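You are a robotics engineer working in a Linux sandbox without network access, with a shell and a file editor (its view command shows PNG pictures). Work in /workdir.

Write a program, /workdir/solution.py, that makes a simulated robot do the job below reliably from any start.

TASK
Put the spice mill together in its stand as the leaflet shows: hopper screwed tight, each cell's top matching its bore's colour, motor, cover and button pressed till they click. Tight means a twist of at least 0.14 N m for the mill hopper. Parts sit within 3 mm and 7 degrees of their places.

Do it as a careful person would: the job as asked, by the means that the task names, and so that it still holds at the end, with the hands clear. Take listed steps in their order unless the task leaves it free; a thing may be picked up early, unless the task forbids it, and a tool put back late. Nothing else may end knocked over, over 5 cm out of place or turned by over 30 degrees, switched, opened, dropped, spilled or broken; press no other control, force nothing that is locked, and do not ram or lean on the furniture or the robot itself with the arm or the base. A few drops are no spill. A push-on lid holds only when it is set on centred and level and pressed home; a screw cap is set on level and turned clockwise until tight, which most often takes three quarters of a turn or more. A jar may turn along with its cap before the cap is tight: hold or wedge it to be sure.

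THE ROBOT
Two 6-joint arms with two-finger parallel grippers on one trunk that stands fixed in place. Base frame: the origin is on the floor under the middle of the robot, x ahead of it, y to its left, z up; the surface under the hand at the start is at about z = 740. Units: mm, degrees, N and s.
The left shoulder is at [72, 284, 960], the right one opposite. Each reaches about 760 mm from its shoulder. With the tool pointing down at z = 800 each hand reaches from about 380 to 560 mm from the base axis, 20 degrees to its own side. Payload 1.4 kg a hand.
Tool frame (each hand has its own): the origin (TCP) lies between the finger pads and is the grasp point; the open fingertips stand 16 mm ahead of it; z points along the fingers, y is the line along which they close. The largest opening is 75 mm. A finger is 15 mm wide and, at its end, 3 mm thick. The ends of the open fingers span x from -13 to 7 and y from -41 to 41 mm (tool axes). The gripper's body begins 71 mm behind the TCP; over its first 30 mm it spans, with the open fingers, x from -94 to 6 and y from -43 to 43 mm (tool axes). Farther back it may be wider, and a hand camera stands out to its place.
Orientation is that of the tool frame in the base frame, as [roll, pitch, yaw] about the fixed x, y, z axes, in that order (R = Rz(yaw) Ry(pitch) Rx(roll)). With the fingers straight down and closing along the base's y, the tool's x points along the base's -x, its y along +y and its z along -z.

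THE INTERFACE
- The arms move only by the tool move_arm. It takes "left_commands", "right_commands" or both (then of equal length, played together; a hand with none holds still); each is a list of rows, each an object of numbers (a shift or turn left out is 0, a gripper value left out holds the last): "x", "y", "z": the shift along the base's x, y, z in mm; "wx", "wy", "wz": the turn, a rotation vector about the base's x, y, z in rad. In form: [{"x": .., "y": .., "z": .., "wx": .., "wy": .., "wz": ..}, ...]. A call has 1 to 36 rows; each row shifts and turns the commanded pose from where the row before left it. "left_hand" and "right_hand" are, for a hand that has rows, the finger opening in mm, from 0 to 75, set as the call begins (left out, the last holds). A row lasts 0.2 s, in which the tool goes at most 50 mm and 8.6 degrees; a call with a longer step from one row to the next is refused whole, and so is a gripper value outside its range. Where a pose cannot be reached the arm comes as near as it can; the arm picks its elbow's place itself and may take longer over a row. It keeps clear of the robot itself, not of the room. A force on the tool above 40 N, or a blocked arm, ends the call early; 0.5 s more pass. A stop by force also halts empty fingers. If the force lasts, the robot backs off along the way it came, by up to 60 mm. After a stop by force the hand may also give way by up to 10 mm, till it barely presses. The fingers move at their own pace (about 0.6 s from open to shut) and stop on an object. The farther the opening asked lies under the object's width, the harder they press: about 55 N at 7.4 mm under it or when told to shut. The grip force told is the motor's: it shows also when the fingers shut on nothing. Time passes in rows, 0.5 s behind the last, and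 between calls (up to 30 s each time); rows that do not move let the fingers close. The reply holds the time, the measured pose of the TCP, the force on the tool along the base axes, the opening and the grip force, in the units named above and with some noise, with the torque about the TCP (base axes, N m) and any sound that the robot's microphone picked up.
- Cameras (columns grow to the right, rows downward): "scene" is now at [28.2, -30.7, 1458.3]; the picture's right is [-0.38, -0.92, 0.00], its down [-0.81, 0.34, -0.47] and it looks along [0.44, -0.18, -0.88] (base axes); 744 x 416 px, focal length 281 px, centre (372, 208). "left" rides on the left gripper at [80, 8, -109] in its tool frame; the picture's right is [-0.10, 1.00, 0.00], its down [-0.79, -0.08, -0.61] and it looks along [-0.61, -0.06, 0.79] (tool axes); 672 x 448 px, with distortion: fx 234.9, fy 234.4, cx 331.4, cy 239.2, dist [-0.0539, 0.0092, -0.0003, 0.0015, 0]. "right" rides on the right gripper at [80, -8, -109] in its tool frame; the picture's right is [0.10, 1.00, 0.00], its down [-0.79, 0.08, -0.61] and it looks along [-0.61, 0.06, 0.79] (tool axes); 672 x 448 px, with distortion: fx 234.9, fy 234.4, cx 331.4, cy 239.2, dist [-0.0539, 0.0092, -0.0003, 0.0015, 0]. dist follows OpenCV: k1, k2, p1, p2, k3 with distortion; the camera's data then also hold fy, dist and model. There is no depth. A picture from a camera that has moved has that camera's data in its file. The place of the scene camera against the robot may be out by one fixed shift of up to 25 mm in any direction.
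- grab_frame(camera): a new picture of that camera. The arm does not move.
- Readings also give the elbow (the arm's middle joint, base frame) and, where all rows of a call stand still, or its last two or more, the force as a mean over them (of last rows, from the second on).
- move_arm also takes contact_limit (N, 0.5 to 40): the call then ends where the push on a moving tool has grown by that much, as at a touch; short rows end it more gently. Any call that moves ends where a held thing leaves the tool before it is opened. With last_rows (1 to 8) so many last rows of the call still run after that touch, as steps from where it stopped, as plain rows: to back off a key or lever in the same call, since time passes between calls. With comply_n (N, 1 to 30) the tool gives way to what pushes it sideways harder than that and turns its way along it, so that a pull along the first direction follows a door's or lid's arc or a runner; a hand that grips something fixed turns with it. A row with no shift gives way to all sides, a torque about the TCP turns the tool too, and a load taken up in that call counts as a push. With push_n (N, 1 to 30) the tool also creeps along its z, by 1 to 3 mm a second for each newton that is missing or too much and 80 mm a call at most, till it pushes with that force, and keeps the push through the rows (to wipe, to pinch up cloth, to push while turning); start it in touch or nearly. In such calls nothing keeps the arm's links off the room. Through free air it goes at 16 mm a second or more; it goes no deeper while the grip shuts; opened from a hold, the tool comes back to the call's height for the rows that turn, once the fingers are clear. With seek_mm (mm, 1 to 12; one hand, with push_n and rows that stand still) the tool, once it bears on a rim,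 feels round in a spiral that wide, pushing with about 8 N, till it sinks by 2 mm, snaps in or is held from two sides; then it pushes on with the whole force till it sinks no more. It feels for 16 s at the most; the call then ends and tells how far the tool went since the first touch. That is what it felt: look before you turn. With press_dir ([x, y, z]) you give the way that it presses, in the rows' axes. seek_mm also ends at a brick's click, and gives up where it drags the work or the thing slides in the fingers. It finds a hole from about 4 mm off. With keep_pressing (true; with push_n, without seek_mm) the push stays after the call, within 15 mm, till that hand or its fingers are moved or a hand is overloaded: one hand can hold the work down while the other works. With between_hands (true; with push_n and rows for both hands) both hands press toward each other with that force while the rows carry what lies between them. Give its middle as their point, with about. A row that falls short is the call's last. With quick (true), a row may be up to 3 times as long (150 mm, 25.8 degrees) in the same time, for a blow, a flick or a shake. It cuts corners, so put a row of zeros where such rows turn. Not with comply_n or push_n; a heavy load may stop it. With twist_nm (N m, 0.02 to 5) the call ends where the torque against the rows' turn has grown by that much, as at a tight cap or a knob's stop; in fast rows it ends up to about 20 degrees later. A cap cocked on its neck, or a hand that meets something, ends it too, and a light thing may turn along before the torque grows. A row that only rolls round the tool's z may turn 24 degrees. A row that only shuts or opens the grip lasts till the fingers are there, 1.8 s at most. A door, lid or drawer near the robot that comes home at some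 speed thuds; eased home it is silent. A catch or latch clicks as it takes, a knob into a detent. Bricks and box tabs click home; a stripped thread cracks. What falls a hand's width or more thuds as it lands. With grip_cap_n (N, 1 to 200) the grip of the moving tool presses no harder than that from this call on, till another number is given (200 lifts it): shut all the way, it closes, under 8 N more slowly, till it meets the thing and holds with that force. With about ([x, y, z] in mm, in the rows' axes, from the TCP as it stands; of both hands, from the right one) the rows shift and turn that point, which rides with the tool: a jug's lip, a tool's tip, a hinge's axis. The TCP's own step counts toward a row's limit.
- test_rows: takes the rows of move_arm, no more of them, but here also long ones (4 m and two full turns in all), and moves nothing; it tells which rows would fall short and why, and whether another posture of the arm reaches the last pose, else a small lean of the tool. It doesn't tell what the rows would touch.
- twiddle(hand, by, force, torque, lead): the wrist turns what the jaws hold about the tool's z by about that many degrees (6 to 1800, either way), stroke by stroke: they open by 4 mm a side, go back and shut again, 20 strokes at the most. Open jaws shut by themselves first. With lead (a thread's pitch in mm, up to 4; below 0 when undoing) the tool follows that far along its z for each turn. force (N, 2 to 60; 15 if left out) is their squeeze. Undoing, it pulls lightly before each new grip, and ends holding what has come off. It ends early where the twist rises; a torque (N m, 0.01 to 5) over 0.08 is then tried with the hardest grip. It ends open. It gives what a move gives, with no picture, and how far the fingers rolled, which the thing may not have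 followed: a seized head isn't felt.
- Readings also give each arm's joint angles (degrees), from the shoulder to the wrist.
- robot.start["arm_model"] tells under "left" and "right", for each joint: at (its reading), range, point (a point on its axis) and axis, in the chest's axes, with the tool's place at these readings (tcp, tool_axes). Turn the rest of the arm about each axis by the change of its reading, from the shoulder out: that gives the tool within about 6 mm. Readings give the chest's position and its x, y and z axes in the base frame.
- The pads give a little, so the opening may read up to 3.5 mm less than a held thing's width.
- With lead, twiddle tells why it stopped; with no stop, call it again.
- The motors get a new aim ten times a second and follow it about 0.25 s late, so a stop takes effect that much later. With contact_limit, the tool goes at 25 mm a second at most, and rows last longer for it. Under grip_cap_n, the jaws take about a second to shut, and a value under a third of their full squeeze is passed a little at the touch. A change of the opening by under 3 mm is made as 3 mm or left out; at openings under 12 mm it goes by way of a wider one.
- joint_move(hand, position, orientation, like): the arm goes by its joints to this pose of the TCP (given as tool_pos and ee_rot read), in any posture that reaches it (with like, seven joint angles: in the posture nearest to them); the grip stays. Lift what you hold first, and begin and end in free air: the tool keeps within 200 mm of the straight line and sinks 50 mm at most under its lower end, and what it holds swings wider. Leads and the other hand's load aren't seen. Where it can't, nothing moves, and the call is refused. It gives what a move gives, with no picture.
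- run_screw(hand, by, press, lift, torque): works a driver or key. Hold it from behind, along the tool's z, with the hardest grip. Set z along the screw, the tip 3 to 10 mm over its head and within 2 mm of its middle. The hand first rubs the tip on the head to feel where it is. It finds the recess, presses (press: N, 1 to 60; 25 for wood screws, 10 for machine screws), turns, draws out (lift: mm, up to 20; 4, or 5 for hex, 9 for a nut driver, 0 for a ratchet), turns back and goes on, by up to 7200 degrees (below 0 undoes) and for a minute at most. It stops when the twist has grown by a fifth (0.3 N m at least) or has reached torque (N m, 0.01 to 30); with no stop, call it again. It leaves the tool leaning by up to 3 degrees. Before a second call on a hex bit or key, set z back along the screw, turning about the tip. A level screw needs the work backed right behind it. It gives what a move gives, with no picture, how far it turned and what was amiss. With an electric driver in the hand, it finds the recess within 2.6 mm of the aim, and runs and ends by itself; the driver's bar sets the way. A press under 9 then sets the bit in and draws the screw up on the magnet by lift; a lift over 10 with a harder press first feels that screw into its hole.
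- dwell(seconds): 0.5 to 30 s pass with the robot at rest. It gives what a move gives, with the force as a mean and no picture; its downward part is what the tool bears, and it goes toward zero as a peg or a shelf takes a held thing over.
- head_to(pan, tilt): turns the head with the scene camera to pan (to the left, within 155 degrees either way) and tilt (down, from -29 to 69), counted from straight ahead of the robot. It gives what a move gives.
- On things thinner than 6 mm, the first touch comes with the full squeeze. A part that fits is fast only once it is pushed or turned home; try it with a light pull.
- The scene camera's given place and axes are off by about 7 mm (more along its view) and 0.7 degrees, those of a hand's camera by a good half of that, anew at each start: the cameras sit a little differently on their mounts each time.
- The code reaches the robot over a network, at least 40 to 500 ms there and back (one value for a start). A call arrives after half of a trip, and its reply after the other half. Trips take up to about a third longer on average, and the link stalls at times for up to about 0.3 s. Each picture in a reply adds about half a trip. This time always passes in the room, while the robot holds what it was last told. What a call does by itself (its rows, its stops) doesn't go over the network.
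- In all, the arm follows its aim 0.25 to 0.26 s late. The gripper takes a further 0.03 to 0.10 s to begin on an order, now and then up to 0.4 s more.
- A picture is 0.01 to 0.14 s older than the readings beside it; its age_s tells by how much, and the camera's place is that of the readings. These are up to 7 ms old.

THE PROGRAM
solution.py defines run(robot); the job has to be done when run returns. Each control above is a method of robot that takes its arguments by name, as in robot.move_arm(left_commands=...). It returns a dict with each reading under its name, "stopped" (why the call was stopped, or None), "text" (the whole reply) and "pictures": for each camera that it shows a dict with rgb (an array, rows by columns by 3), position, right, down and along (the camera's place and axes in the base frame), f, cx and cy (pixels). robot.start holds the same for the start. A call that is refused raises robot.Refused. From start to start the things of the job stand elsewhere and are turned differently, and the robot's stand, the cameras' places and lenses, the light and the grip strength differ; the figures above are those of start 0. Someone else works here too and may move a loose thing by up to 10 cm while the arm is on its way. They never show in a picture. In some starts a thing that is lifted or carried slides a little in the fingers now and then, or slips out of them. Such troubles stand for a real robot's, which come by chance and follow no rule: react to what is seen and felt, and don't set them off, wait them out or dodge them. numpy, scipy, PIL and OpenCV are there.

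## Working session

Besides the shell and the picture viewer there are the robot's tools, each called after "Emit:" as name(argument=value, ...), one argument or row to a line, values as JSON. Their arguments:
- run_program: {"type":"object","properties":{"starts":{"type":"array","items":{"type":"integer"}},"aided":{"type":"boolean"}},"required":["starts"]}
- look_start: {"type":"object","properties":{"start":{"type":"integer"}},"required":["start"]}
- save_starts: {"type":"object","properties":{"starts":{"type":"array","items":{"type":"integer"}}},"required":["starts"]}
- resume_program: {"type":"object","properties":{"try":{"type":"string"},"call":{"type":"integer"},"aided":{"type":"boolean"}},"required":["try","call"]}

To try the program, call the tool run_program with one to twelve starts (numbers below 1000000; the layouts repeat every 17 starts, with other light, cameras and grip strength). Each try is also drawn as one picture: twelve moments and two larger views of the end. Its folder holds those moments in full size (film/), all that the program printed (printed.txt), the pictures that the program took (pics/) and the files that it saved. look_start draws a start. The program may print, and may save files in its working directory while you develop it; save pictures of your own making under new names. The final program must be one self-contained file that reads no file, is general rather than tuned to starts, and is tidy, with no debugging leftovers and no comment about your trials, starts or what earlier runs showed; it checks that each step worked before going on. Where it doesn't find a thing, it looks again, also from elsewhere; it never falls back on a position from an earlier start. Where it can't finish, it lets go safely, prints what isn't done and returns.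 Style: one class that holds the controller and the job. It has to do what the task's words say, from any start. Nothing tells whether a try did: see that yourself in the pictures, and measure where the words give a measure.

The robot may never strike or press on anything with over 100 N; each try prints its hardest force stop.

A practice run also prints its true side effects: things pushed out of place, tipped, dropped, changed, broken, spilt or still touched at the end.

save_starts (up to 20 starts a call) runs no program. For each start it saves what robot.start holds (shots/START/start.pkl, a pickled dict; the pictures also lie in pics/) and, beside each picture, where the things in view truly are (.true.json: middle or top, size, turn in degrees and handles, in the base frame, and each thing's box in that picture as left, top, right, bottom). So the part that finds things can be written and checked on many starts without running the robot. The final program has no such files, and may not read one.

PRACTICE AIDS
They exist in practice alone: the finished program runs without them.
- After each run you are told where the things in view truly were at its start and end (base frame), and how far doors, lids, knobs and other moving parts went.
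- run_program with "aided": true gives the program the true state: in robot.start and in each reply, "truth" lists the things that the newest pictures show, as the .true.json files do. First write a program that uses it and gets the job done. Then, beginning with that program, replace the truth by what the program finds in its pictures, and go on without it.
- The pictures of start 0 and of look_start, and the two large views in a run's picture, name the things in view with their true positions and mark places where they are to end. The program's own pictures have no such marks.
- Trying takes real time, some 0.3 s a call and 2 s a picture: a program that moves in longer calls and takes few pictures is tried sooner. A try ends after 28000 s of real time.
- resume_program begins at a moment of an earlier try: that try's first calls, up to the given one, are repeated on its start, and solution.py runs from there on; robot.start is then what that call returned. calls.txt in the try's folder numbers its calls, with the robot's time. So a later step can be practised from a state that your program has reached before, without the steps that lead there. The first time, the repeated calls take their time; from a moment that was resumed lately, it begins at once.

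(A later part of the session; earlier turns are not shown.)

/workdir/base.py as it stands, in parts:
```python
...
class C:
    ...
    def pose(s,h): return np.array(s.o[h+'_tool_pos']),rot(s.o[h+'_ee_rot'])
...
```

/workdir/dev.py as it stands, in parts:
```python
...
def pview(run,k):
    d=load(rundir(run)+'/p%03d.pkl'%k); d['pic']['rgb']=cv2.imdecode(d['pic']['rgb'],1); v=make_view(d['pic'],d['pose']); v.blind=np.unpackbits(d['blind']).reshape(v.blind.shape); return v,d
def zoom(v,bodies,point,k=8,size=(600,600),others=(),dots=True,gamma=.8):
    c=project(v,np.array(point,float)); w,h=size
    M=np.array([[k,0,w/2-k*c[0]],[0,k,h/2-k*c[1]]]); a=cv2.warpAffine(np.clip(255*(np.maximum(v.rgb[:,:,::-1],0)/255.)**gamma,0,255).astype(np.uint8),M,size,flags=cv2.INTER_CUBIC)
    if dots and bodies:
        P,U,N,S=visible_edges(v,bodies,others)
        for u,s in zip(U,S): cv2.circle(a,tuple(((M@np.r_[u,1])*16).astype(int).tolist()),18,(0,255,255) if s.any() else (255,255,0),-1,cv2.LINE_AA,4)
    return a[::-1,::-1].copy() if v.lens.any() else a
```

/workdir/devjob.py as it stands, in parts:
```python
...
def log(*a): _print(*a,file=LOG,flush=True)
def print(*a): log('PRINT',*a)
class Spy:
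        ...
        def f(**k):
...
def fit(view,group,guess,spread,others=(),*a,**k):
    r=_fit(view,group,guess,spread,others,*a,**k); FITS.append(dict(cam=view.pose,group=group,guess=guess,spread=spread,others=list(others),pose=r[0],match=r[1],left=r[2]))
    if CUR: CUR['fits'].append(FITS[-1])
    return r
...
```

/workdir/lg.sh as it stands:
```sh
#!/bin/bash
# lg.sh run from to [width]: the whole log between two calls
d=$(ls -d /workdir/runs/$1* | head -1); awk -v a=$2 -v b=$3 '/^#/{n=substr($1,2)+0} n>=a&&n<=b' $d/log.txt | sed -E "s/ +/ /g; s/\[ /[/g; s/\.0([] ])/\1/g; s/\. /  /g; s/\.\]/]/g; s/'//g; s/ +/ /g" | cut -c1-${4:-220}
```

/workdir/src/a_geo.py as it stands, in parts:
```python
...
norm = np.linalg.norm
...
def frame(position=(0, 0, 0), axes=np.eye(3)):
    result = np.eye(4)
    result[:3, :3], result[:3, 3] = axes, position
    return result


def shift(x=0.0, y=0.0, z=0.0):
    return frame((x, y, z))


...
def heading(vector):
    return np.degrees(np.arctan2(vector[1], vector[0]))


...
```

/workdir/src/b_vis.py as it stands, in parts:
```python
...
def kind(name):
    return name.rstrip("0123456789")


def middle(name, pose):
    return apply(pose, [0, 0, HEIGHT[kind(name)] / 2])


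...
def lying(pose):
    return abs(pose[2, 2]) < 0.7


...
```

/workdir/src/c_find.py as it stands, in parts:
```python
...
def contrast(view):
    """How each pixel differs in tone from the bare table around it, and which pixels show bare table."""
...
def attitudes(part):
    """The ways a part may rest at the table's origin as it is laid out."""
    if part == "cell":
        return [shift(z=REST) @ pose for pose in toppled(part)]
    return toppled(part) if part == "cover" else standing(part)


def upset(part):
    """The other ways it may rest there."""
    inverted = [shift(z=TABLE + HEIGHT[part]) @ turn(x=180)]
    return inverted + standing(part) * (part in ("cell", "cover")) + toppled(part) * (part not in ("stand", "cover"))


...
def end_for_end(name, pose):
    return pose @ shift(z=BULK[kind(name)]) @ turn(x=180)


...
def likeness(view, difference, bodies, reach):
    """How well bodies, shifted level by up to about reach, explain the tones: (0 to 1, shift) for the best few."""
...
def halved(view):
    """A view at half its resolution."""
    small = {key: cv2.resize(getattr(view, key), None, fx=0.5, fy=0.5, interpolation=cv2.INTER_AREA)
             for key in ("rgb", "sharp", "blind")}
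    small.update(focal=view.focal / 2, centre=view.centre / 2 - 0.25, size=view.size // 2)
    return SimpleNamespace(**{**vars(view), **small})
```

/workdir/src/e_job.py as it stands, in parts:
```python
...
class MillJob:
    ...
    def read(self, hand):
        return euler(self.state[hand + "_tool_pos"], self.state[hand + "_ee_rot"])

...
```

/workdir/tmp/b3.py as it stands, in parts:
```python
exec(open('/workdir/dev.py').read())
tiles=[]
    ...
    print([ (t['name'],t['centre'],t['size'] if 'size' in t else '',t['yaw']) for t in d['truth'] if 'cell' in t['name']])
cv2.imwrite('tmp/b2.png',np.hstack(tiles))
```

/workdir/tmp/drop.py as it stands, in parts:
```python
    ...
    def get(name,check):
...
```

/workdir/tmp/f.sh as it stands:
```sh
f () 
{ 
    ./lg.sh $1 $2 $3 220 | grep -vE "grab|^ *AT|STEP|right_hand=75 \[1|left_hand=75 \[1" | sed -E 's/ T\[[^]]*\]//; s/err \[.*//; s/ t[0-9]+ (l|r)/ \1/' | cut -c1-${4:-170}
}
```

```bash
cd /workdir; source tmp/f.sh; grep -nE "force on the tool|above|leant|blocked|thud" runs/043_start12/log.txt runs/043_start1/log.txt | cut -c1-260; f 043_start12 176 232 210
```

```text
runs/043_start12/log.txt:182:#122 t303  left=3 left_hand=75.0 [382.6 171.6 880.8] [-138.1 51.6 -172.7] F[-0.46 -0.11 -0.52] T[0.0 -0.02 0.0] g74.9/0.1 heard: thud
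runs/043_start12/log.txt:264:#177 t425  left=3 left_hand=75.0 [512.0 50.3 874.0] [166.8 39.0 118.2] F[0.29 -0.2 -0.52] T[-0.01 -0.04 -0.01] g75.0/0.1 heard: thud
runs/043_start12/log.txt:349:#229 t542  left=16 left_hand=75.0 [144.7 535.9 1016.1] [179.1 -4.0 -108.8] F[-0.9 -0.8 -1.5] T[0.01 0.0 -0.03] g75.0/0.0 heard: thud, thud
runs/043_start12/log.txt:442:#289 t709  right=6 contact_limit=12 [316.8 -256.6 758.7] [-179.7 -39.7 57.9] F[-1.8 0.4 4.7] T[-0.57 0.14 -0.21] g30.2/0.1 stopped in row 5 (right hand): the force on the tool passed its limit at 48 N (the readings are from after t
runs/043_start12/log.txt:462:#301 t738  right=6 contact_limit=12 [316.7 -258.0 758.9] [-179.7 -39.8 57.2] F[-0.2 0.3 0.3] T[-0.13 0.05 -0.01] g29.9/0.1 stopped in row 5 (right hand): the force on the tool passed its limit at 48 N (the readings are from after t
runs/043_start12/log.txt:689:#448 t1289  left=3 left_hand=75.0 [409.3 56.7 871.5] [-150.1 1.7 144.5] F[1.91 -0.51 -0.05] T[-0.03 0.04 0.02] g74.8/0.0 heard: thud
runs/043_start12/log.txt:767:#502 t1410  right=3 right_hand=75.0 [368.5 -29.4 895.1] [152.5 -4.0 -168.5] F[1.02 0.45 -0.18] T[-0.01 -0.05 0.0] g75.0/0.0 heard: thud
runs/043_start12/log.txt:773:#505 t1434  left=25 left_hand=75.0 [307.5 215.2 845.5] [-177.2 8.4 106.9] F[0.49 0.05 0.13] T[0.01 -0.01 0.05] g74.5/0.0 heard: thud, thud
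runs/043_start1/log.txt:65:#47 t112  left=3 left_hand=75.0 [419.6 154.6 865.5] [-164.5 0.3 168.7] F[-1.21 0.31 0.12] T[0.04 -0.02 0.0] g75.0/0.0 heard: thud
runs/043_start1/log.txt:505:#320 t866  right=9 contact_limit=12 [362.4 -17.2 795.6] [-179.9 9.8 -179.6] F[0.1 0.9 14.2] T[-0.21 0.05 -0.01] g30.0/0.1 stopped in row 4 (right hand): the force on the tool passed its limit at 46 N (the readings are from after the
#176 left=9 [517.6 63.2 871.5] [166.9 38.9 118.7] F[-0.6 0.6 -0.1] g23.0/50.8
DROP button [515 58 880]
#177 left=3 left_hand=75 [512 50.3 874] [166.8 39 118.2] F[0.29 -0.2 -0.52] g75.0/0.1 heard: thud
 DETECT 9s scene lost [] button [574 30] [-3.8 0.3 5 ]
#180 left=25 left_hand=75 [458.7 47.5 861.9] [178.8 5.3 175.4] F[-2.1 0.84 -0.28] g75.0/0.0
 SOCKET 0.71 [20.2, 20.2] False
 locate left [button] m 0.80 moved [6.8 1.1 -0.1] axis [-57.3 -1.3 -0.8] truth [578 30 747] t180 y-88 est-truth [3.1 1.4 4.9] 
 plan button left pitch 40 yaw -12 0.1s
#182 left=10 left_hand=75 [555.2 11.4 819.9] [158.9 33.1 163.9] F[-0.96 0.29 0.05] g75.0/0.1
 SOCKET 0.81 [14.5, 15.5] False
 locate left [button] m 0.59 moved [0.9 -0.5 -0 ] axis [-57.1 -4.6 -0.8] truth [578 30 747] t180 y-88 est-truth [4 0.8 4.9] 
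 plan button left pitch 45 yaw -11 0.1s
#184 left=7 left_hand=50 [566.6 20.5 791.1] [155.9 37.4 164.4] F[0.08 0.21 0.56] g50.1/0.0
 SOCKET 0.89 [16.0, 15.7] False
 locate left [button] m 0.51 moved [0.3 0 -0 ] axis [-57.1 -5.1 -0.8] truth [578 30 747] t180 y-88 est-truth [4.3 0.9 4.9] 
#186 left=3 [571 26.4 771.2] [156 38.1 165.3] F[-1.7 1.4 -0.4] g50.1/0.2
#187 left=6 contact_limit=12 [578 30.6 758] [155.3 37.8 164.7] F[-5.7 1 8.6] g49.7/0.0
#188 left=1 [578.8 31.5 757.8] [155.7 37.6 164.9] F[-8.1 -0.8 9.5] g49.7/0.0
#189 left=1 left_hand=0 [584.4 32 756.1] [156.3 38.5 165.7] F[-3.01 0.39 3.78] g23.7/52.0
#190 left=3 [582.9 33 765.7] [156.4 38.5 165.8] F[1.5 -1.4 -1.3] g23.7/50.8
#191 left=6 [568.2 20 804.7] [156.9 38.1 165.8] F[1 -0.56 -0.54] g23.7/51.1
 load button m 0.36 (0.36 0.38) change [-0.2 -1.2 0.8 -0 -0.1 -0 ] axis [-57.1 -4.9 -0.4] truth [566 20 794] t179 y-87 est-truth [0.4 -1.6 5.8]
#193 left=21 [313 201.7 798.8] [177.6 -44.6 -134.2] F[-0.8 -0.8 0.4] g23.7/50.9
#194 left=4 [311.1 200.7 773.4] [179 -47 -134.6] F[0.8 1.9 12.2] g23.7/50.5
#195 left=17 contact_limit=4 [310.9 200.1 775.1] [178.8 -47.1 -134.6] F[0.3 -0.5 0.4] g23.7/50.3 stopped in row 3 (left hand): CONTACT
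#196 left=18 contact_limit=4 [310.8 200.6 773.7] [179.1 -46.4 -134.8] F[0.1 -0.2 -0.5] g23.7/51.3 stopped in row 4 (left hand): CONTACT
#197 left=18 contact_limit=4 [311.1 201 773.3] [179.3 -46.3 -134.8] F[1 -0.4 -0.2] g23.7/51 stopped in row 4 (left hand): CONTACT
#198 left=1 left_hand=42 [311.7 201.5 773.3] [179.2 -46.1 -134.8] F[-0.05 0.05 0.25] g41.6/0.1
#199 left=4 [317.4 204.7 791.1] [179.5 -45.7 -135] F[0.6 -0.6 -0.7] g41.6/0.0
#200 left=7 left_hand=75 [328.9 217.8 838.3] [179.3 -45.8 -134.8] F[0.26 -0.17 -0.34] g74.6/0.1
 plan button left pitch 20 yaw -30 0.6s
#201 left=17 left_hand=75 [285.5 202.8 818.7] [-178.8 16.3 147] F[0.73 -0.02 0.11] g74.6/0.1
 SOCKET 0.79 [45.1, 54.5] False
 locate left [button] m 0.39 moved [0.6 5.3 0 ] axis [0 0 57.3] truth [295 196 752] t90 y-29 est-truth [3.9 -0.7 -5 ] 
 plan button left pitch 20 yaw -30 0.5s
#203 left=6 left_hand=50 [291.8 205.7 791.7] [-179 16.1 146.7] F[-0.06 -0.26 0.61] g49.7/0.0
 SOCKET 0.74 [46.2, 45.8] False
 locate left [button] m 0.40 moved [0.4 -0.5 -0.1] axis [0 0 57.3] truth [295 196 752] t90 y-29 est-truth [4.3 -1.2 -5.1] 
#205 left=3 [295.7 203.4 770.8] [-178.4 16.3 146.8] F[0.1 0.2 0.5] g49.7/0.1
#206 left=6 contact_limit=12 [297.9 202.9 753.7] [-178.4 16 147] F[0.9 -0.5 3.1] g49.5/0 stopped in row 6 (left hand): CONTACT
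#207 left=1 [298.9 201.5 754.2] [-178.4 16.2 146.8] F[-1 1.2 0.5] g49.7/0.0
#208 left=1 left_hand=0 [299.9 200.9 754.1] [-178.4 16.2 146.7] F[-0.56 0.19 0.46] g13.3/50.7
#209 left=1 left_hand=50 [297.1 198.7 754.4] [-177.4 16.1 147.1] F[-0.94 -0.91 2.36] g50.2/0.1
#210 left=5 [293.2 209.9 816.2] [-178.7 16.7 147.1] F[-0.2 -0.9 -1.6] g50.4/0.0
PRINT Trouble: the fingers did not close on the button.
 DETECT 0s scene lost [] button [299 202] [2.2 2.3 -5.1]
#213 left=26 left_hand=75 [296.1 256.5 790.5] [-175.9 9.2 97.9] F[0.28 0 0.11] g75.0/0.2
 SOCKET 0.70 [83.3, 46.6] False
 locate left [button] m 0.49 moved [-4.8 -10.2 0.2] axis [-0.9 1.6 57.3] truth [297 200 752] t90 y-31 est-truth [-2.6 -8 -4.9] 
 plan button left pitch 30 yaw -60 0.3s
#215 left=8 left_hand=75 [284.2 214 815] [-176.8 28.6 117.3] F[0.71 -0.07 0.02] g75.0/0.1
 SOCKET 0.69 [47.7, 48.4] False
 locate left [button] m 0.48 moved [2.7 0.2 0.1] axis [-0.9 1.6 57.3] truth [297 200 752] t90 y-31 est-truth [0 -7.8 -4.8] 
 plan button left pitch 20 yaw 30 0.5s
#217 left=20 [290.4 189.2 821.9] [177.8 16.2 -154.2] F[-0.1 1 0.3] g75.0/0.0
#218 left=6 left_hand=50 [290.7 194.3 791.2] [176.5 15.3 -154.1] F[-0.53 -0.04 -0.06] g50.1/0.1
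 SOCKET 0.71 [31.0, 29.3] False
 locate left [button] m 0.41 moved [0.7 5.4 0 ] axis [-0.9 1.6 57.3] truth [297 200 752] t90 y-31 est-truth [0.8 -2.4 -4.8] 
#220 left=3 [295.1 205 776.4] [177.5 16.4 -154.1] F[-0.3 0.1 0.9] g50.1/0.1
#221 left=6 contact_limit=12 [299.3 208.3 754.5] [177.7 16.3 -154.3] F[-0.9 -1.3 4.7] g49.9/0.1 stopped in row 6 (left hand): CONTACT
#222 left=1 left_hand=0 [299.8 208.6 754.7] [177.6 16.4 -154.3] F[-0.49 0.01 1.02] g22.9/51.5
#223 left=3 [299.1 208.9 769.5] [177.5 16.3 -154.4] F[0 0.3 -1.3] g22.8/51.2
#224 left=7 [293.6 205.7 812.3] [177.6 16.1 -154.7] F[0.2 0.38 -0.28] g22.8/50.9
 load button m 0.59 (0.33 0.59) change [6 -1.2 -6.2 0.5 -8.6 -0.1] axis [-7.4 -3.6 56.7] truth [287 197 809] t90 y-46 est-truth [-2.2 -7 0.1]
#226 left=24 [326.4 57.9 958.5] [-177.2 12.3 75.5] F[-0.71 0.37 -0.36] g22.6/50.9
 load button m 0.62 (0.62 0.62) change [0 -0.3 -0 0.1 -0.1 -0 ] axis [-0.1 0.1 57.3] truth [324 63 954] t84 y-170 est-truth [-6.4 -9.8 2.2]
RESULT button BAD 1 84
#228 left=12 [309.7 218 795.1] [-177.8 7.9 154.1] F[0 -0.2 0.2] g0.0/36.8 stopped in row 12 (left hand): the held thing left the tool
PRINT Trouble: the button slipped out of the fingers.
 plan motor right pitch 30 yaw 10 0.1s
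#231 right=26 right_hand=75 [604.4 -144.9 856.2] [179.5 31 -170.7] F[-1 -0.14 0.01] g75.0/0.0
 locate right [motor] m 0.80 moved [-0.2 0.3 0 ] axis [-0.1 0.1 57.3] truth [629 -143 769] t0 y-161 est-truth [-1.9 0.4 0 ] 
 plan motor right pitch 30 yaw 10 0.2s
```

View /workdir/runs/043_start12/film.png

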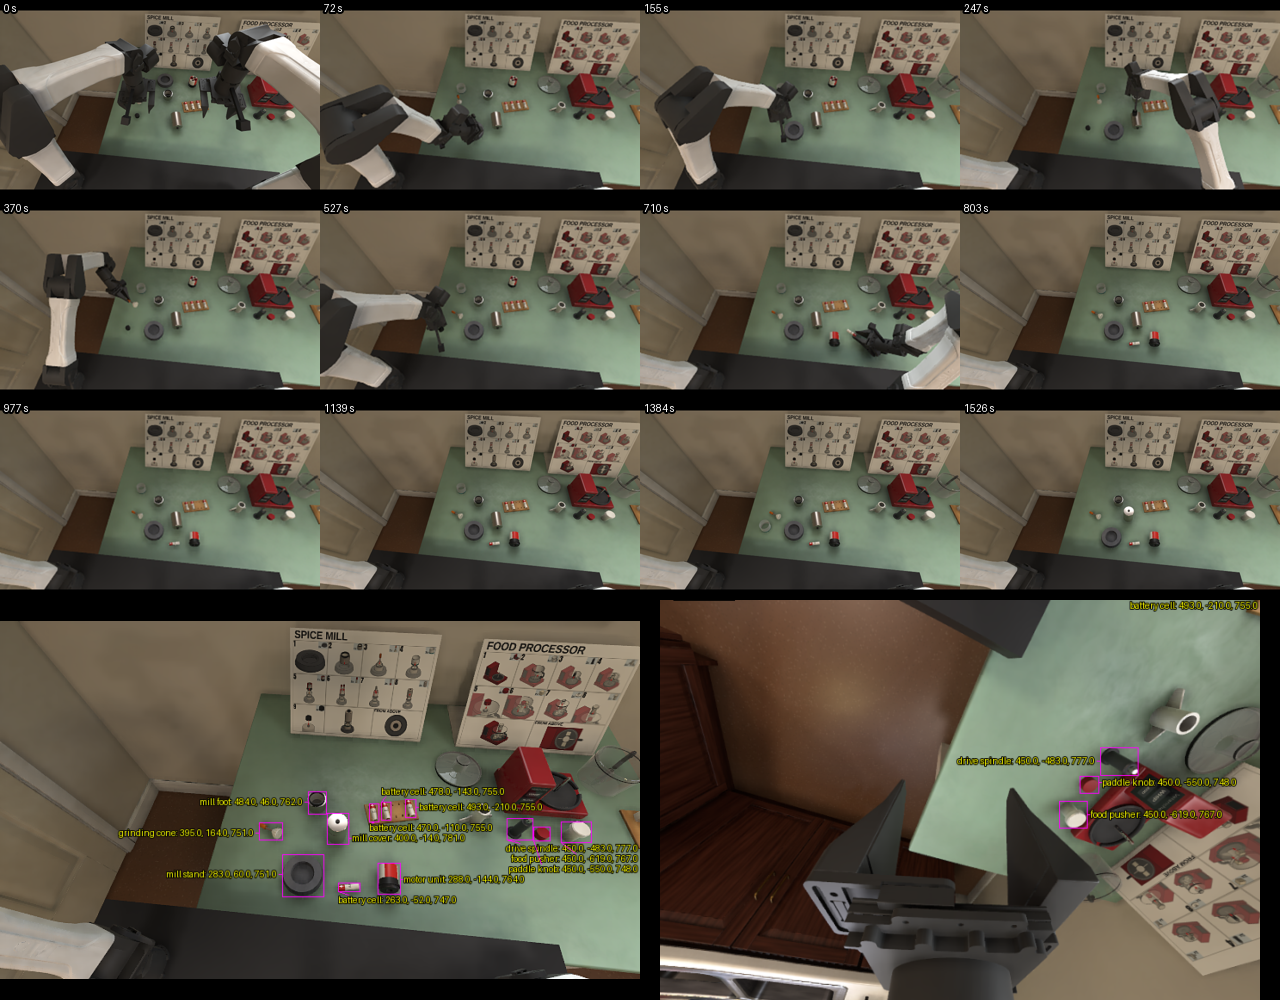

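```bash
cd /workdir; source tmp/f.sh; f 043_start6 98 160 200 | grep -vE "^#.*right=[0-9] \[|^#.*left=[0-9] \[" ; f 043_start6 194 204 200; echo; f 043_start1 285 345 200 | grep -vE "^#.*right=[0-9] \[|^#.*left=[0-9] \["
```

```text
#98 left=18 [350.5 167.4 889.2] [-135.1 50.4 -156.3] F[1.2 0.1 -1.2] g49.9/52.9
DROP foot [354 170 885]
#99 left=3 left_hand=75 [348.4 142.3 896.9] [-133.2 51 -155.2] F[-0.19 -0.07 0.14] g74.8/0.1 heard: thud
 DETECT 0s scene lost [foot] cell0 [408 82] [-2.3 -1.5 -0 ]
 DETECT 9s scene lost [] foot [468 90] [-1.2 -1.7 0.5]
#102 left=22 left_hand=75 [423.8 124.9 808.5] [179.8 22.6 141.8] F[-1.2 0.27 0.3] g74.8/0.1
 locate left [foot] m 0.69 moved [3.4 -1.5 0.1] axis [50.6 -27 -0.6] truth [469 92 765] t90 y62 est-truth [2.1 -3.2 0.6] 
 plan foot left pitch 10 yaw -27 0.2s
#104 left=10 left_hand=75 [481 90.4 845.1] [-171.7 13.4 154.6] F[-1.47 0.55 -0.25] g74.8/0.1
 locate left [foot] m 0.44 moved [0.6 -0.1 -0.1] axis [50.7 -26.7 -0.7] truth [469 92 765] t90 y62 est-truth [2.7 -3.3 0.5] 
 plan foot left pitch 10 yaw -28 0.1s
#106 left=6 left_hand=75 [475.6 80.6 814.1] [-178.7 12.3 154.3] F[-0.26 0.03 0.2] g74.8/0.0
 locate left [foot] m 0.49 moved [-0.4 -0.2 0 ] axis [50.7 -26.7 -0.8] truth [469 92 765] t90 y62 est-truth [2.4 -3.5 0.5] 
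#109 left=6 contact_limit=12 [479.9 77.4 773.6] [-179.3 12.2 154.5] F[-1 1 0.9] g74.8/0.2
#110 left=1 left_hand=0 [480.1 77.3 772.3] [-179.5 12.5 154.6] F[0.01 0.05 0.14] g49.9/53.1
 load foot m 0.51 (0.51 0.51) change [-2.2 0.3 -2 0 -0.2 0.2] axis [50.7 -26.7 -0.7] truth [466 94 822] t90 y62 est-truth [2.8 -4.6 1.3]
#114 left=14 [406.4 187.9 811.1] [-177.8 10.5 -113.7] F[1.7 -0.1 -1] g49.9/53.0
#116 left=13 contact_limit=4 [408 188 769.2] [-177 10.6 -113.1] F[0.4 0.4 0.7] g49.9/52.5 stopped in row 9 (left hand): CONTACT
#117 left=1 left_hand=69 [406.4 188.6 767.9] [-177.1 11 -112.9] F[0.87 -0.22 -0.09] g68.9/0.1
#119 left=7 left_hand=75 [403 182.8 836.8] [-176.9 10.9 -113] F[0.09 -0.07 -0.61] g74.8/0.0
 plan foot left pitch -30 yaw 64 0.3s
#120 left=10 left_hand=75 [416 214.7 836.6] [-178.9 -28.3 -114.2] F[0.06 0 0.03] g74.8/0.1
 locate left [foot] m 0.41 moved [-1.2 -0.5 -0.1] axis [25.3 51.4 -0 ] truth [401 180 766] t90 y154 est-truth [-1.6 9.5 -0.6] 
 plan foot left pitch -30 yaw 64 0.4s
#122 left=6 left_hand=75 [410.8 208.3 805.8] [-178.5 -28.9 -115.1] F[-0.03 0.22 0.32] g74.8/0.0
 locate left [foot] m 0.39 moved [-0.1 -0.7 -0.1] axis [25.1 51.5 -0 ] truth [401 180 766] t90 y154 est-truth [-1.6 8.8 -0.7] 
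#125 left=6 contact_limit=12 [407.7 195.6 764] [-178.4 -29.4 -115.1] F[0.1 -0.3 1.5] g74.8/0.0
#126 left=1 left_hand=0 [408.6 194.2 764.3] [-178.2 -29.8 -114.8] F[-0.21 0.35 0.53] g49.9/53.1
 load foot m 0.51 (0.51 0.58) change [2.9 -0.1 0.3 -0.4 -0.2 0.6] axis [25.3 51.4 0.2] truth [406 187 821] t90 y154 est-truth [-0.1 9.2 1.4]
#130 left=26 [332.8 -103.3 831.9] [-174.5 61.2 126.4] F[-0.08 -0.23 -0.11] g49.9/53.0
 load foot m 0.40 (0.40 0.40) change [0.1 0 -0.2 -0.1 0 0.1] axis [0.6 -0.7 57.3] truth [342 -94 798] t179 y116 est-truth [-4.2 -3.2 16.1]
RESULT foot BAD 0 179
#132 left=12 [333.6 -264.9 825.9] [-174.6 52.1 159.1] F[-1.2 1.5 -0.2] g49.9/52.8
#134 left=16 contact_limit=4 [337.8 -268.3 799.1] [-171.9 53.6 162.6] F[0.4 -2 2] g49.9/52.6 stopped in row 4 (left hand): CONTACT
#135 left=16 contact_limit=4 [337.6 -269.2 799.5] [-171.9 53.6 162.6] F[-0.3 0.7 0.2] g49.9/52.9 stopped in row 3 (left hand): CONTACT
#136 left=16 contact_limit=4 [337.7 -267.9 798.9] [-172.4 53.3 162.2] F[-1.1 1.3 0.1] g49.9/53.7 stopped in row 5 (left hand): CONTACT
#137 left=1 left_hand=69 [337.1 -266.5 796.6] [-172.8 53.2 161.9] F[-0.01 -1.13 -0.15] g68.9/0.0
#139 left=7 left_hand=75 [310.8 -254.4 856.4] [-172.7 53 161.7] F[1.2 -2.1 -0.2] g74.8/0.0
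 DETECT 0s scene lost [foot] cell0 [408 82] 
 DETECT 16s scene lost [] foot [338 -256] 
 plan cone left pitch 38 yaw -50 0.1s
#142 left=27 left_hand=75 [620.6 116.2 867.6] [180 39.7 131.7] F[-1.62 0.29 -0.06] g74.8/0.0
 locate left [cone] m 0.64 moved [-5.5 1.9 0.1] axis [-0.1 0 57.3] 
 plan cone left pitch 30 yaw -10 0.1s
#145 left=5 left_hand=40 [617.1 98.3 844.8] [-177.9 32.9 172.8] F[-2.53 1.06 -0.16] g39.8/0.0
 locate left [cone] m 0.63 moved [0.6 0.2 -0 ] axis [-0.1 -0 57.3] 
#148 left=6 contact_limit=12 [632.1 95.4 803.3] [-178.3 33.4 173] F[-3.7 1.3 0.6] g39.8/0.1
#151 left=1 left_hand=0 [629.3 97.6 803.1] [-178.5 33.4 172.7] F[0.83 -0.17 -0.04] g11.0/53.1
 load cone m 0.61 (0.61 0.62) change [-1.4 0.2 -2.1 -0.2 -0.2 0.1] axis [-0.4 -0.4 57.3] 
#155 left=10 [461.5 148 878.6] [136.3 27 152.2] F[1 -0.9 -0.4] g11.0/53.9
DROP cone [465 156 878]
#156 left=3 left_hand=75 [471.6 155.8 883.7] [135.7 27.2 152.2] F[-0.69 0.67 -0.03] g74.6/0 heard: thud
 DETECT 11s scene lost [] cone [474 179] 
#159 left=21 left_hand=75 [432.4 194 821.1] [-179.5 13 162.2] F[-1.53 0 0.18] g74.6/0.0
 locate left [cone] m 0.60 moved [-0.8 1.1 -0.2] axis [0.5 -0.4 57.3] 
 plan cone left pitch 20 yaw -20 0.6s
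#194 right=11 [473.8 -172.1 862.2] [-170.3 23.2 -75.9] F[-1 -0.6 -0.7] g22.9/52.4
DROP button [470 -186 859]
#195 right=3 right_hand=75 [472.7 -172.5 864.3] [-170.6 23.4 -75.5] F[0.02 -0.11 -0.29] g75.0/0 heard: thud
 DETECT 9s scene lost [] button [688 -207] 
#198 right=24 right_hand=75 [556.9 -158.8 836.6] [177 21.5 161.6] F[-1.87 -0.6 0.16] g75.0/0.1
 SOCKET -0.17 [33.8, 43.9] False
 locate right [button] m 0.83 moved [-0.3 -5.5 -0.1] axis [28.1 49.9 0.8] 
#200 right=11 right_hand=75 [578.7 -121.4 835.3] [176.9 20.3 142.1] F[1.23 0.55 -0.28] g75.0/0.1
 SOCKET 0.13 [35.4, 39.6] False
 locate right [button] m 0.78 moved [3.1 -0.1 0.1] axis [26.4 50.9 0.7] 
PRINT Trouble: no way to grasp the button.
#204 right=28 right_hand=75 [569.4 -142 839.8] [176.5 21.1 152] F[-1.4 -0.51 -0.11] g75.0/0.1

DROP cell0 [414 22 854]
#286 right=3 right_hand=75 [407.7 29.3 859.1] [177.1 16.9 175.1] F[1.28 1.09 0.53] g75.0/0.0
 DETECT 0s scene lost [foot, hopper, cell0] cell1 [473 -22] [-1.3 -12.2 0 ]; cell2 [467 -90] [-0.6 -11.8 0 ]; cell3 [464 -125] [-0.5 -12.7 0 ]
 DETECT 14s scene lost [foot, hopper] cell0 [387 -39] [-1.4 -11.9 -0 ]
#289 right=29 right_hand=75 [329.2 3.7 811.6] [179.2 9.5 150.9] F[-0.17 0.18 0.42] g75.0/0.0
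 locate right [cell0] m 0.71 moved [1.5 -0.1 -0.1] axis [-57.3 0.1 -1 ] truth [388 -27 747] t90 y91 est-truth [0.1 -11.9 -0.1] 
 plan cell0 right pitch 10 yaw -0 0.0s
#291 right=9 right_hand=75 [363.1 -23.9 825.2] [179.7 9.9 179.5] F[0.23 0.22 -0.22] g75.0/0.1
 locate right [cell0] m 0.71 moved [0.9 0.6 -0.1] axis [-57.3 -0.3 -1 ] truth [388 -27 747] t90 y91 est-truth [1.1 -11.3 -0.2] 
 plan cell0 right pitch 10 yaw 0 0.0s
#293 right=6 right_hand=30 [367.4 -22.6 798.1] [179 9.8 -179.3] F[-0.85 -0.17 3.42] g30.0/0.0
 locate right [cell0] m 0.64 moved [-0.8 -0.2 0 ] axis [-57.3 -0.7 -1 ] truth [388 -27 747] t90 y91 est-truth [0.3 -11.5 -0.1] 
#296 right=6 contact_limit=12 [367.9 -26.3 760.5] [-179.6 9.8 -178.2] F[-0.2 0.3 0.2] g30.0/0 stopped in row 6 (right hand): CONTACT
#297 right=1 right_hand=30 [367.9 -26.3 760.5] [-179.6 9.8 -178.2] F[-0.01 0.13 0.3] g30.0/0.0
PRINT Trouble: the fingers did not close on the cell.
 DETECT 0s scene lost [foot, hopper] cell0 [386 -34] [-2.4 -12.1 -0.1]
#301 right=31 right_hand=75 [413.6 -77.7 810.8] [-179.8 10.3 -69.3] F[-0.37 -0.13 0.27] g74.8/0.1
 locate right [cell0] m 0.61 moved [-1 5 -0.2] axis [-56.3 -10 3 ] truth [388 -22 747] t90 y-84 est-truth [-3.4 -7.1 -0.3] 
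 plan cell0 right pitch 10 yaw 10 0.1s
#303 right=21 right_hand=75 [361.6 -16.8 820.4] [179.6 10.1 -168.8] F[0.37 -0.1 -0.06] g74.8/0.0
 locate right [cell0] m 0.61 moved [0.6 -1 0.1] axis [-56.9 -5.6 3 ] truth [388 -22 747] t90 y-84 est-truth [-2.8 -8.1 -0.2] 
 plan cell0 right pitch 0 yaw 6 0.0s
#305 right=7 right_hand=30 [371.4 -16.7 796.1] [-179.7 0.9 -174.6] F[-0.98 -0.71 3.59] g30.2/0.0
 locate right [cell0] m 0.62 moved [-0.1 -1.1 -0 ] axis [-56.9 -5.7 2.9] truth [388 -22 747] t90 y-84 est-truth [-2.9 -9.2 -0.3] 
#308 right=6 contact_limit=12 [367.4 -21.9 764.4] [-179.3 0.1 -174.3] F[1.2 1.2 3.5] g30.2/0.3 stopped in row 6 (right hand): CONTACT
#309 right=1 right_hand=30 [367.4 -22.1 764.3] [-179.3 0.1 -174.3] F[1.03 0.67 2.92] g30.2/0.2
PRINT Trouble: the fingers did not close on the cell.
 DETECT 0s scene lost [foot, hopper] cell0 [387 -31] [-0.8 -11 -0.3]
#313 right=28 right_hand=75 [318.8 -63.6 830.2] [179.9 10.4 -150.5] F[-0.16 0.01 0.48] g74.5/0.0
 locate right [cell0] m 0.67 moved [-1.5 3.8 -0 ] axis [-57.1 -4.4 0.9] truth [388 -20 747] t90 y-87 est-truth [-2.3 -7.2 -0.3] 
 plan cell0 right pitch 10 yaw 4 0.0s
#315 right=8 right_hand=75 [363.1 -13.3 824.1] [180 10.9 -174.9] F[-1.18 -1.13 0.04] g74.5/0.1
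 locate right [cell0] m 0.67 moved [-0.4 -0.4 0 ] axis [-57.2 -2.3 0.8] truth [388 -20 747] t90 y-87 est-truth [-2.7 -7.6 -0.2] 
 plan cell0 right pitch 10 yaw 2 0.0s
#317 right=5 right_hand=30 [364.7 -15.3 797.4] [-179.9 10.7 -178] F[-0.12 0.65 3.32] g30.0/0.1
 locate right [cell0] m 0.60 moved [0.5 -1.8 0.1] axis [-57.3 -0.3 0.8] truth [388 -20 747] t90 y-87 est-truth [-2.2 -9.4 -0.2] 
#320 right=9 contact_limit=12 [362.4 -17.2 795.6] [-179.9 9.8 -179.6] F[0.1 0.9 14.2] g30.0/0.1 stopped in row 4 (right hand): the force on the tool passed its limit at 46 N (the readings are fro
#321 right=1 right_hand=30 [362.6 -17.1 795.6] [-179.9 9.8 -179.6] F[0.04 0.43 13.86] g30.0/0.0
PRINT Trouble: the fingers did not close on the cell.
#325 right=28 right_hand=75 [327.5 -42.5 809.5] [179.6 10.7 -160.9] F[-0.03 -0.2 0.36] g75.0/0.0
 locate right [cell0] m 0.77 moved [-1.7 3 -0 ] axis [-57.2 -3.9 0.8] truth [388 -20 747] t90 y-87 est-truth [-3.9 -6.4 -0.2] 
 plan cell0 right pitch 10 yaw 4 0.0s
#327 right=6 right_hand=75 [361.1 -13.3 825.3] [-179.8 11.1 -175.9] F[-1.08 -0.8 -0.07] g75.0/0.0
 locate right [cell0] m 0.68 moved [1 -0.9 -0 ] axis [-57.2 -3.7 0.8] truth [388 -20 747] t90 y-87 est-truth [-2.8 -7.2 -0.2] 
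 plan cell0 right pitch 40 yaw 4 0.0s
#330 right=5 right_hand=30 [353 -15.9 798.8] [179.6 41.8 -177.9] F[-0.27 -0.15 1.45] g30.4/0.1
 locate right [cell0] m 0.74 moved [0.3 -0.5 0.1] axis [-57.2 -3.3 0.7] truth [388 -20 747] t90 y-87 est-truth [-2.5 -7.7 -0.1] 
#333 right=6 contact_limit=12 [362 -17.2 762.5] [-179 41.6 -176.8] F[-1.3 0.4 4.1] g30.2/0.1 stopped in row 6 (right hand): CONTACT
#335 right=1 right_hand=0 [364.6 -14.9 762.3] [179.9 41.7 -178] F[-0.19 0.52 0.82] g12.6/59.3
 load cell0 m 0.75 (0.75 0.75) change [-1.6 -0.3 -0.5 -0.1 0.1 -0.1] axis [-57.2 -3.7 1.2] truth [374 -21 804] t90 y-87 est-truth [-3 -7.2 0.8]
#339 right=7 contact_limit=10 [347.9 -16.7 857.2] [180 41.2 -177.6] F[-0.9 0 -1.5] g12.6/59.1
PRINT Trouble: no free way for the right arm.
RESULT cell0 FAILED
#340 right=11 [514.7 -197 801.4] [178.5 42.1 108.7] F[-0.7 -1.5 0.6] g12.6/59.2
#342 right=11 contact_limit=4 [513.8 -199.4 759.3] [178.4 42.1 108.8] F[0.1 -0.4 0.5] g12.6/58.5 stopped in row 8 (right hand): CONTACT
#343 right=1 right_hand=22 [514.6 -199 759.4] [178.3 42.3 108.8] F[-0.71 -0.43 0.54] g22.7/0.1
#345 right=7 right_hand=75 [505.4 -177.6 821.7] [178.8 42.4 109.4] F[0.76 0.22 -0.52] g74.8/0.0
```

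View /workdir/runs/043_start6/film.png

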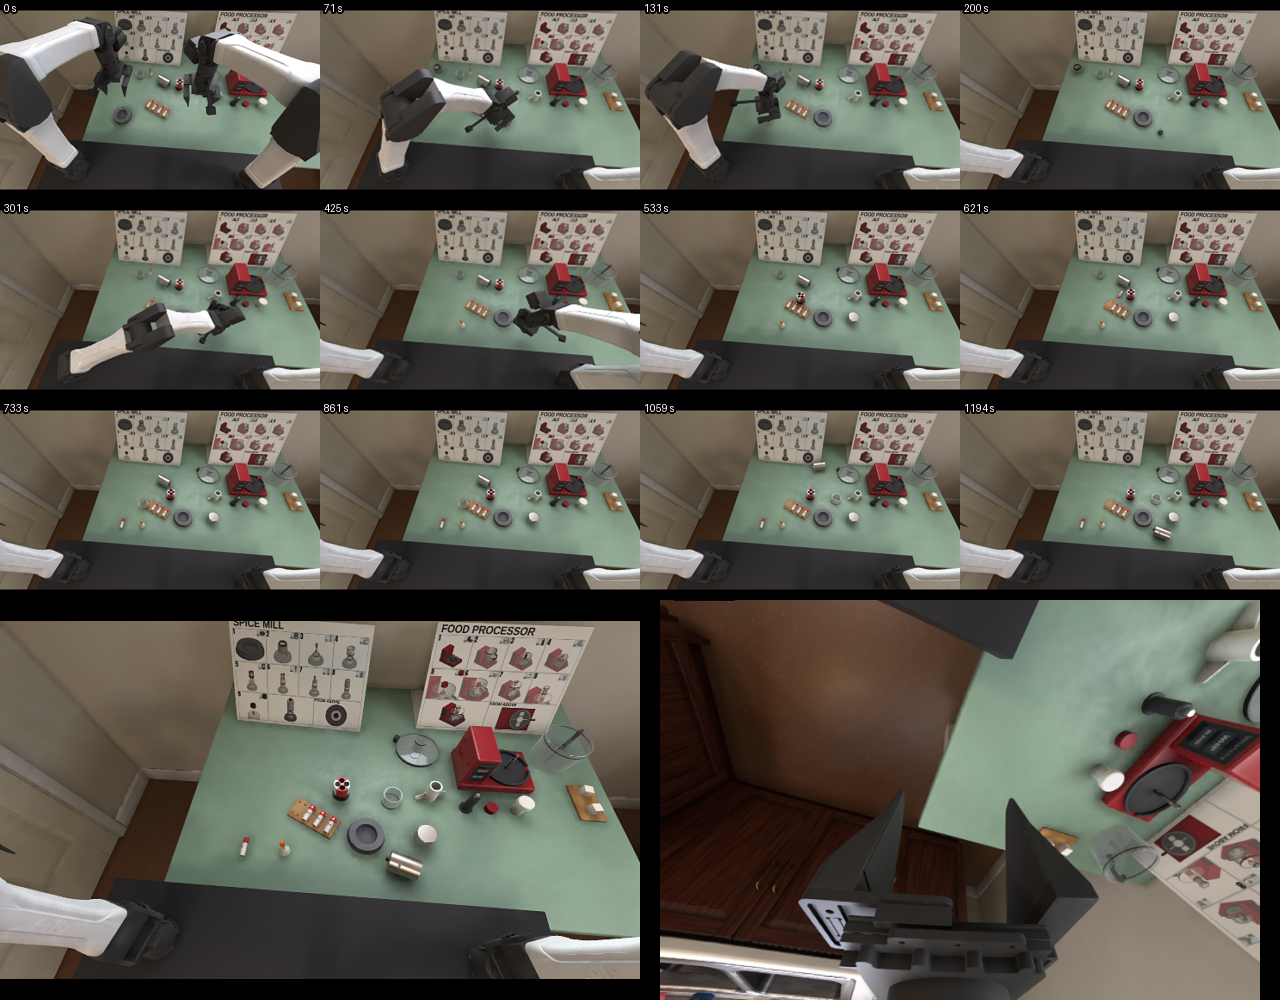

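```bash
cd /workdir; grep -n "grab" runs/043_start6/log.txt | awk -F'[# ]' '$2>99 && $2<132' | tr '\n' ';'; cat > tmp/b4.py <<'E'
exec(open('/workdir/dev.py').read())
tiles=[]
r=sys.argv[1]; part=sys.argv[2]
for k in map(int,sys.argv[3:]):
    v,d=pview(r,k); FF=[f for f in d['fits'] if f['group'][0][0]==part]; F=max(FF,key=lambda f:f['match'])
    print(k,[(round(f['match'],2),int(heading(f['pose'][:3,2])),round(f['pose'][2,2],1)) for f in FF])
    a=zoom(v,[(part,F['pose'])],middle(part,F['pose']),k=3.5,size=(450,450),gamma=.7); cv2.putText(a,str(k),(3,15),0,.5,(0,255,255),1); tiles.append(a)
while len(tiles)%4: tiles.append(tiles[0]*0)
cv2.imwrite('tmp/b2.png',np.vstack([np.hstack(tiles[i:i+4]) for i in range(0,len(tiles),4)]))
E
```

```text
148:#101 grab scene pic 25;152:#103 grab left pic 26;156:#105 grab left pic 27;160:#107 grab left pic 28;167:#113 grab left pic 29;177:#121 grab left pic 30;181:#123 grab left pic 31;188:#129 grab left pic 32;191:#131 grab left pic 33;
```

```bash
cd /workdir; python tmp/b4.py 043_start6 foot 26 27 28 29 30 31 32 33
```

```text
26 [(np.float64(0.57), 152, np.float64(0.0)), (np.float64(0.57), 152, np.float64(0.0)), (np.float64(0.57), 152, np.float64(0.0)), (np.float64(0.57), 152, np.float64(0.0)), (np.float64(0.57), 152, np.float64(0.0)), (np.float64(0.69), -28, np.float64(-0.0)), (np.float64(0.69), -28, np.float64(-0.0)), (np.float64(0.69), -28, np.float64(-0.0)), (np.float64(0.51), -34, np.float64(0.0)), (np.float64(0.52), -23, np.float64(0.0)), (np.float64(0.57), 152, np.float64(0.0))]
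27 [(np.float64(0.44), -27, np.float64(-0.0))]
28 [(np.float64(0.49), -27, np.float64(-0.0))]
29 [(np.float64(0.51), -27, np.float64(-0.0)), (np.float64(0.51), -27, np.float64(-0.1))]
30 [(np.float64(0.41), 63, np.float64(-0.0))]
31 [(np.float64(0.39), 64, np.float64(-0.0))]
32 [(np.float64(0.51), 63, np.float64(0.0)), (np.float64(0.58), 63, np.float64(0.2))]
33 [(np.float64(0.4), -46, np.float64(1.0)), (np.float64(0.4), -51, np.float64(1.0))]
```

View /workdir/tmp/b2.png

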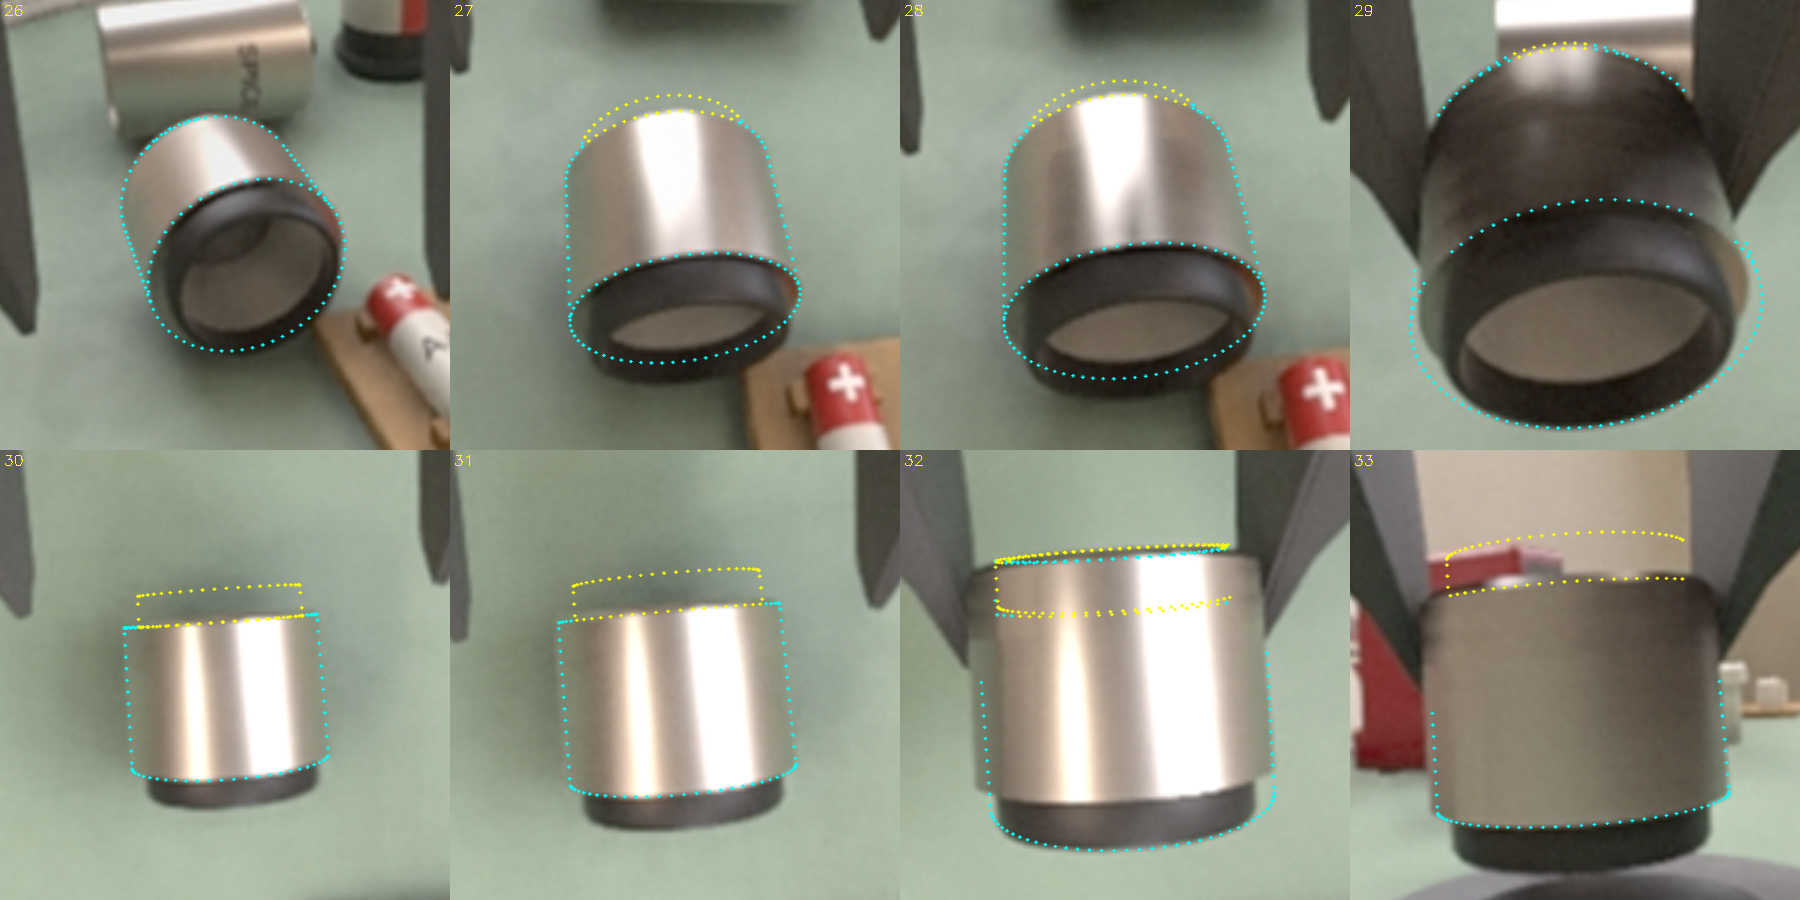

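```bash
cd /workdir; cat > tmp/h1.py <<'E'
exec(open('/workdir/dev.py').read())
import re
from multiprocessing import Pool
def cases():
    out=[]
    for d in sorted(glob.glob('/workdir/runs/04[123]_*')):
        k=None; seen={}
        for l in open(d+'/log.txt'):
            m=re.match(r'#\d+ grab (left|right) pic (\d+)',l)
            if m: k=int(m[2])
            elif 'grab scene' in l: k=None
            m=re.match(r" +locate \w+ \['(\w+)'\] m ([\d.]+) (NOMATCH)?.*truth \[(.*?)\] t(\d+).*est-truth \[(.*?)\]",l)
            if m and k is not None and m[1]!='stand':
                key=(m[1],m[4]); seen[key]=seen.get(key,0)+1
                if seen[key]<=3 and norm(np.array(m[6].split(),float))<35: out.append((os.path.basename(d),k,m[1],float(m[2]),bool(m[3]),int(m[5]),np.array(m[4].split(),float)))
                k=None
    return out
def work(c):
    r,k,name,m,no,tilt,pos=c; part=kind(name)
    try: v,d=pview(r,k)
    except Exception: return None
    FF=[f for f in d['fits'] if f['group'][0][0]==part and len(f['group'])==1]
    if not FF or pos[2]>790 or any(d['load'].values()): return None
    F=max(FF,key=lambda f:f['match']); guess=F['pose'] if not no else FF[0]['guess']; v.pose=F['cam']; v.eye=v.pose[:3,3]
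    t0=time.time(); small=halved(v); D=contrast(small)[0]; centre=middle(part,guess)
    poses=attitudes(part)+upset(part)
    hits=sorted([(s,frame(w)@p) for p in shift(*centre[:2])@np.array(poses) for s,w in likeness(small,D,[(part,p)],15)[:1]],key=lambda h:-h[0])
    res=[]
    starts=[guess,end_for_end(part,guess)]+[p for _,p in hits[:5]]
    if lying(guess): starts+=[shift(*centre[:2])@p for p in poses if not lying(p)][:2]
    for st in starts:
        p,mm,_=fit(v,[(part,np.eye(4))],st,np.diag([5,5,3,2,2,8.])**2,F['others'],3)
        a=likeness(small,D,[(part,p)],1); res.append((p,mm,a[0][0] if a else .3))
    return c,res,time.time()-t0
if __name__=='__main__':
    C=cases(); import collections
    # thin out the ordinary cases
    n=collections.Counter(); keep=[]
    for c in C:
        key=(kind(c[2]),c[5]//30,int(c[6][2])); n[key]+=1
        if n[key]<=45: keep.append(c)
    print(len(C),len(keep))
    with Pool(2) as P: R=[r for r in P.map(work,keep,4) if r]
    pickle.dump(R,open('/workdir/tmp/h1.pkl','wb')); print(len(R),np.mean([r[2] for r in R]))
E
OMP_NUM_THREADS=1 timeout 570 python tmp/h1.py
```

```text
1071 634
583 1.1911091853578544
```

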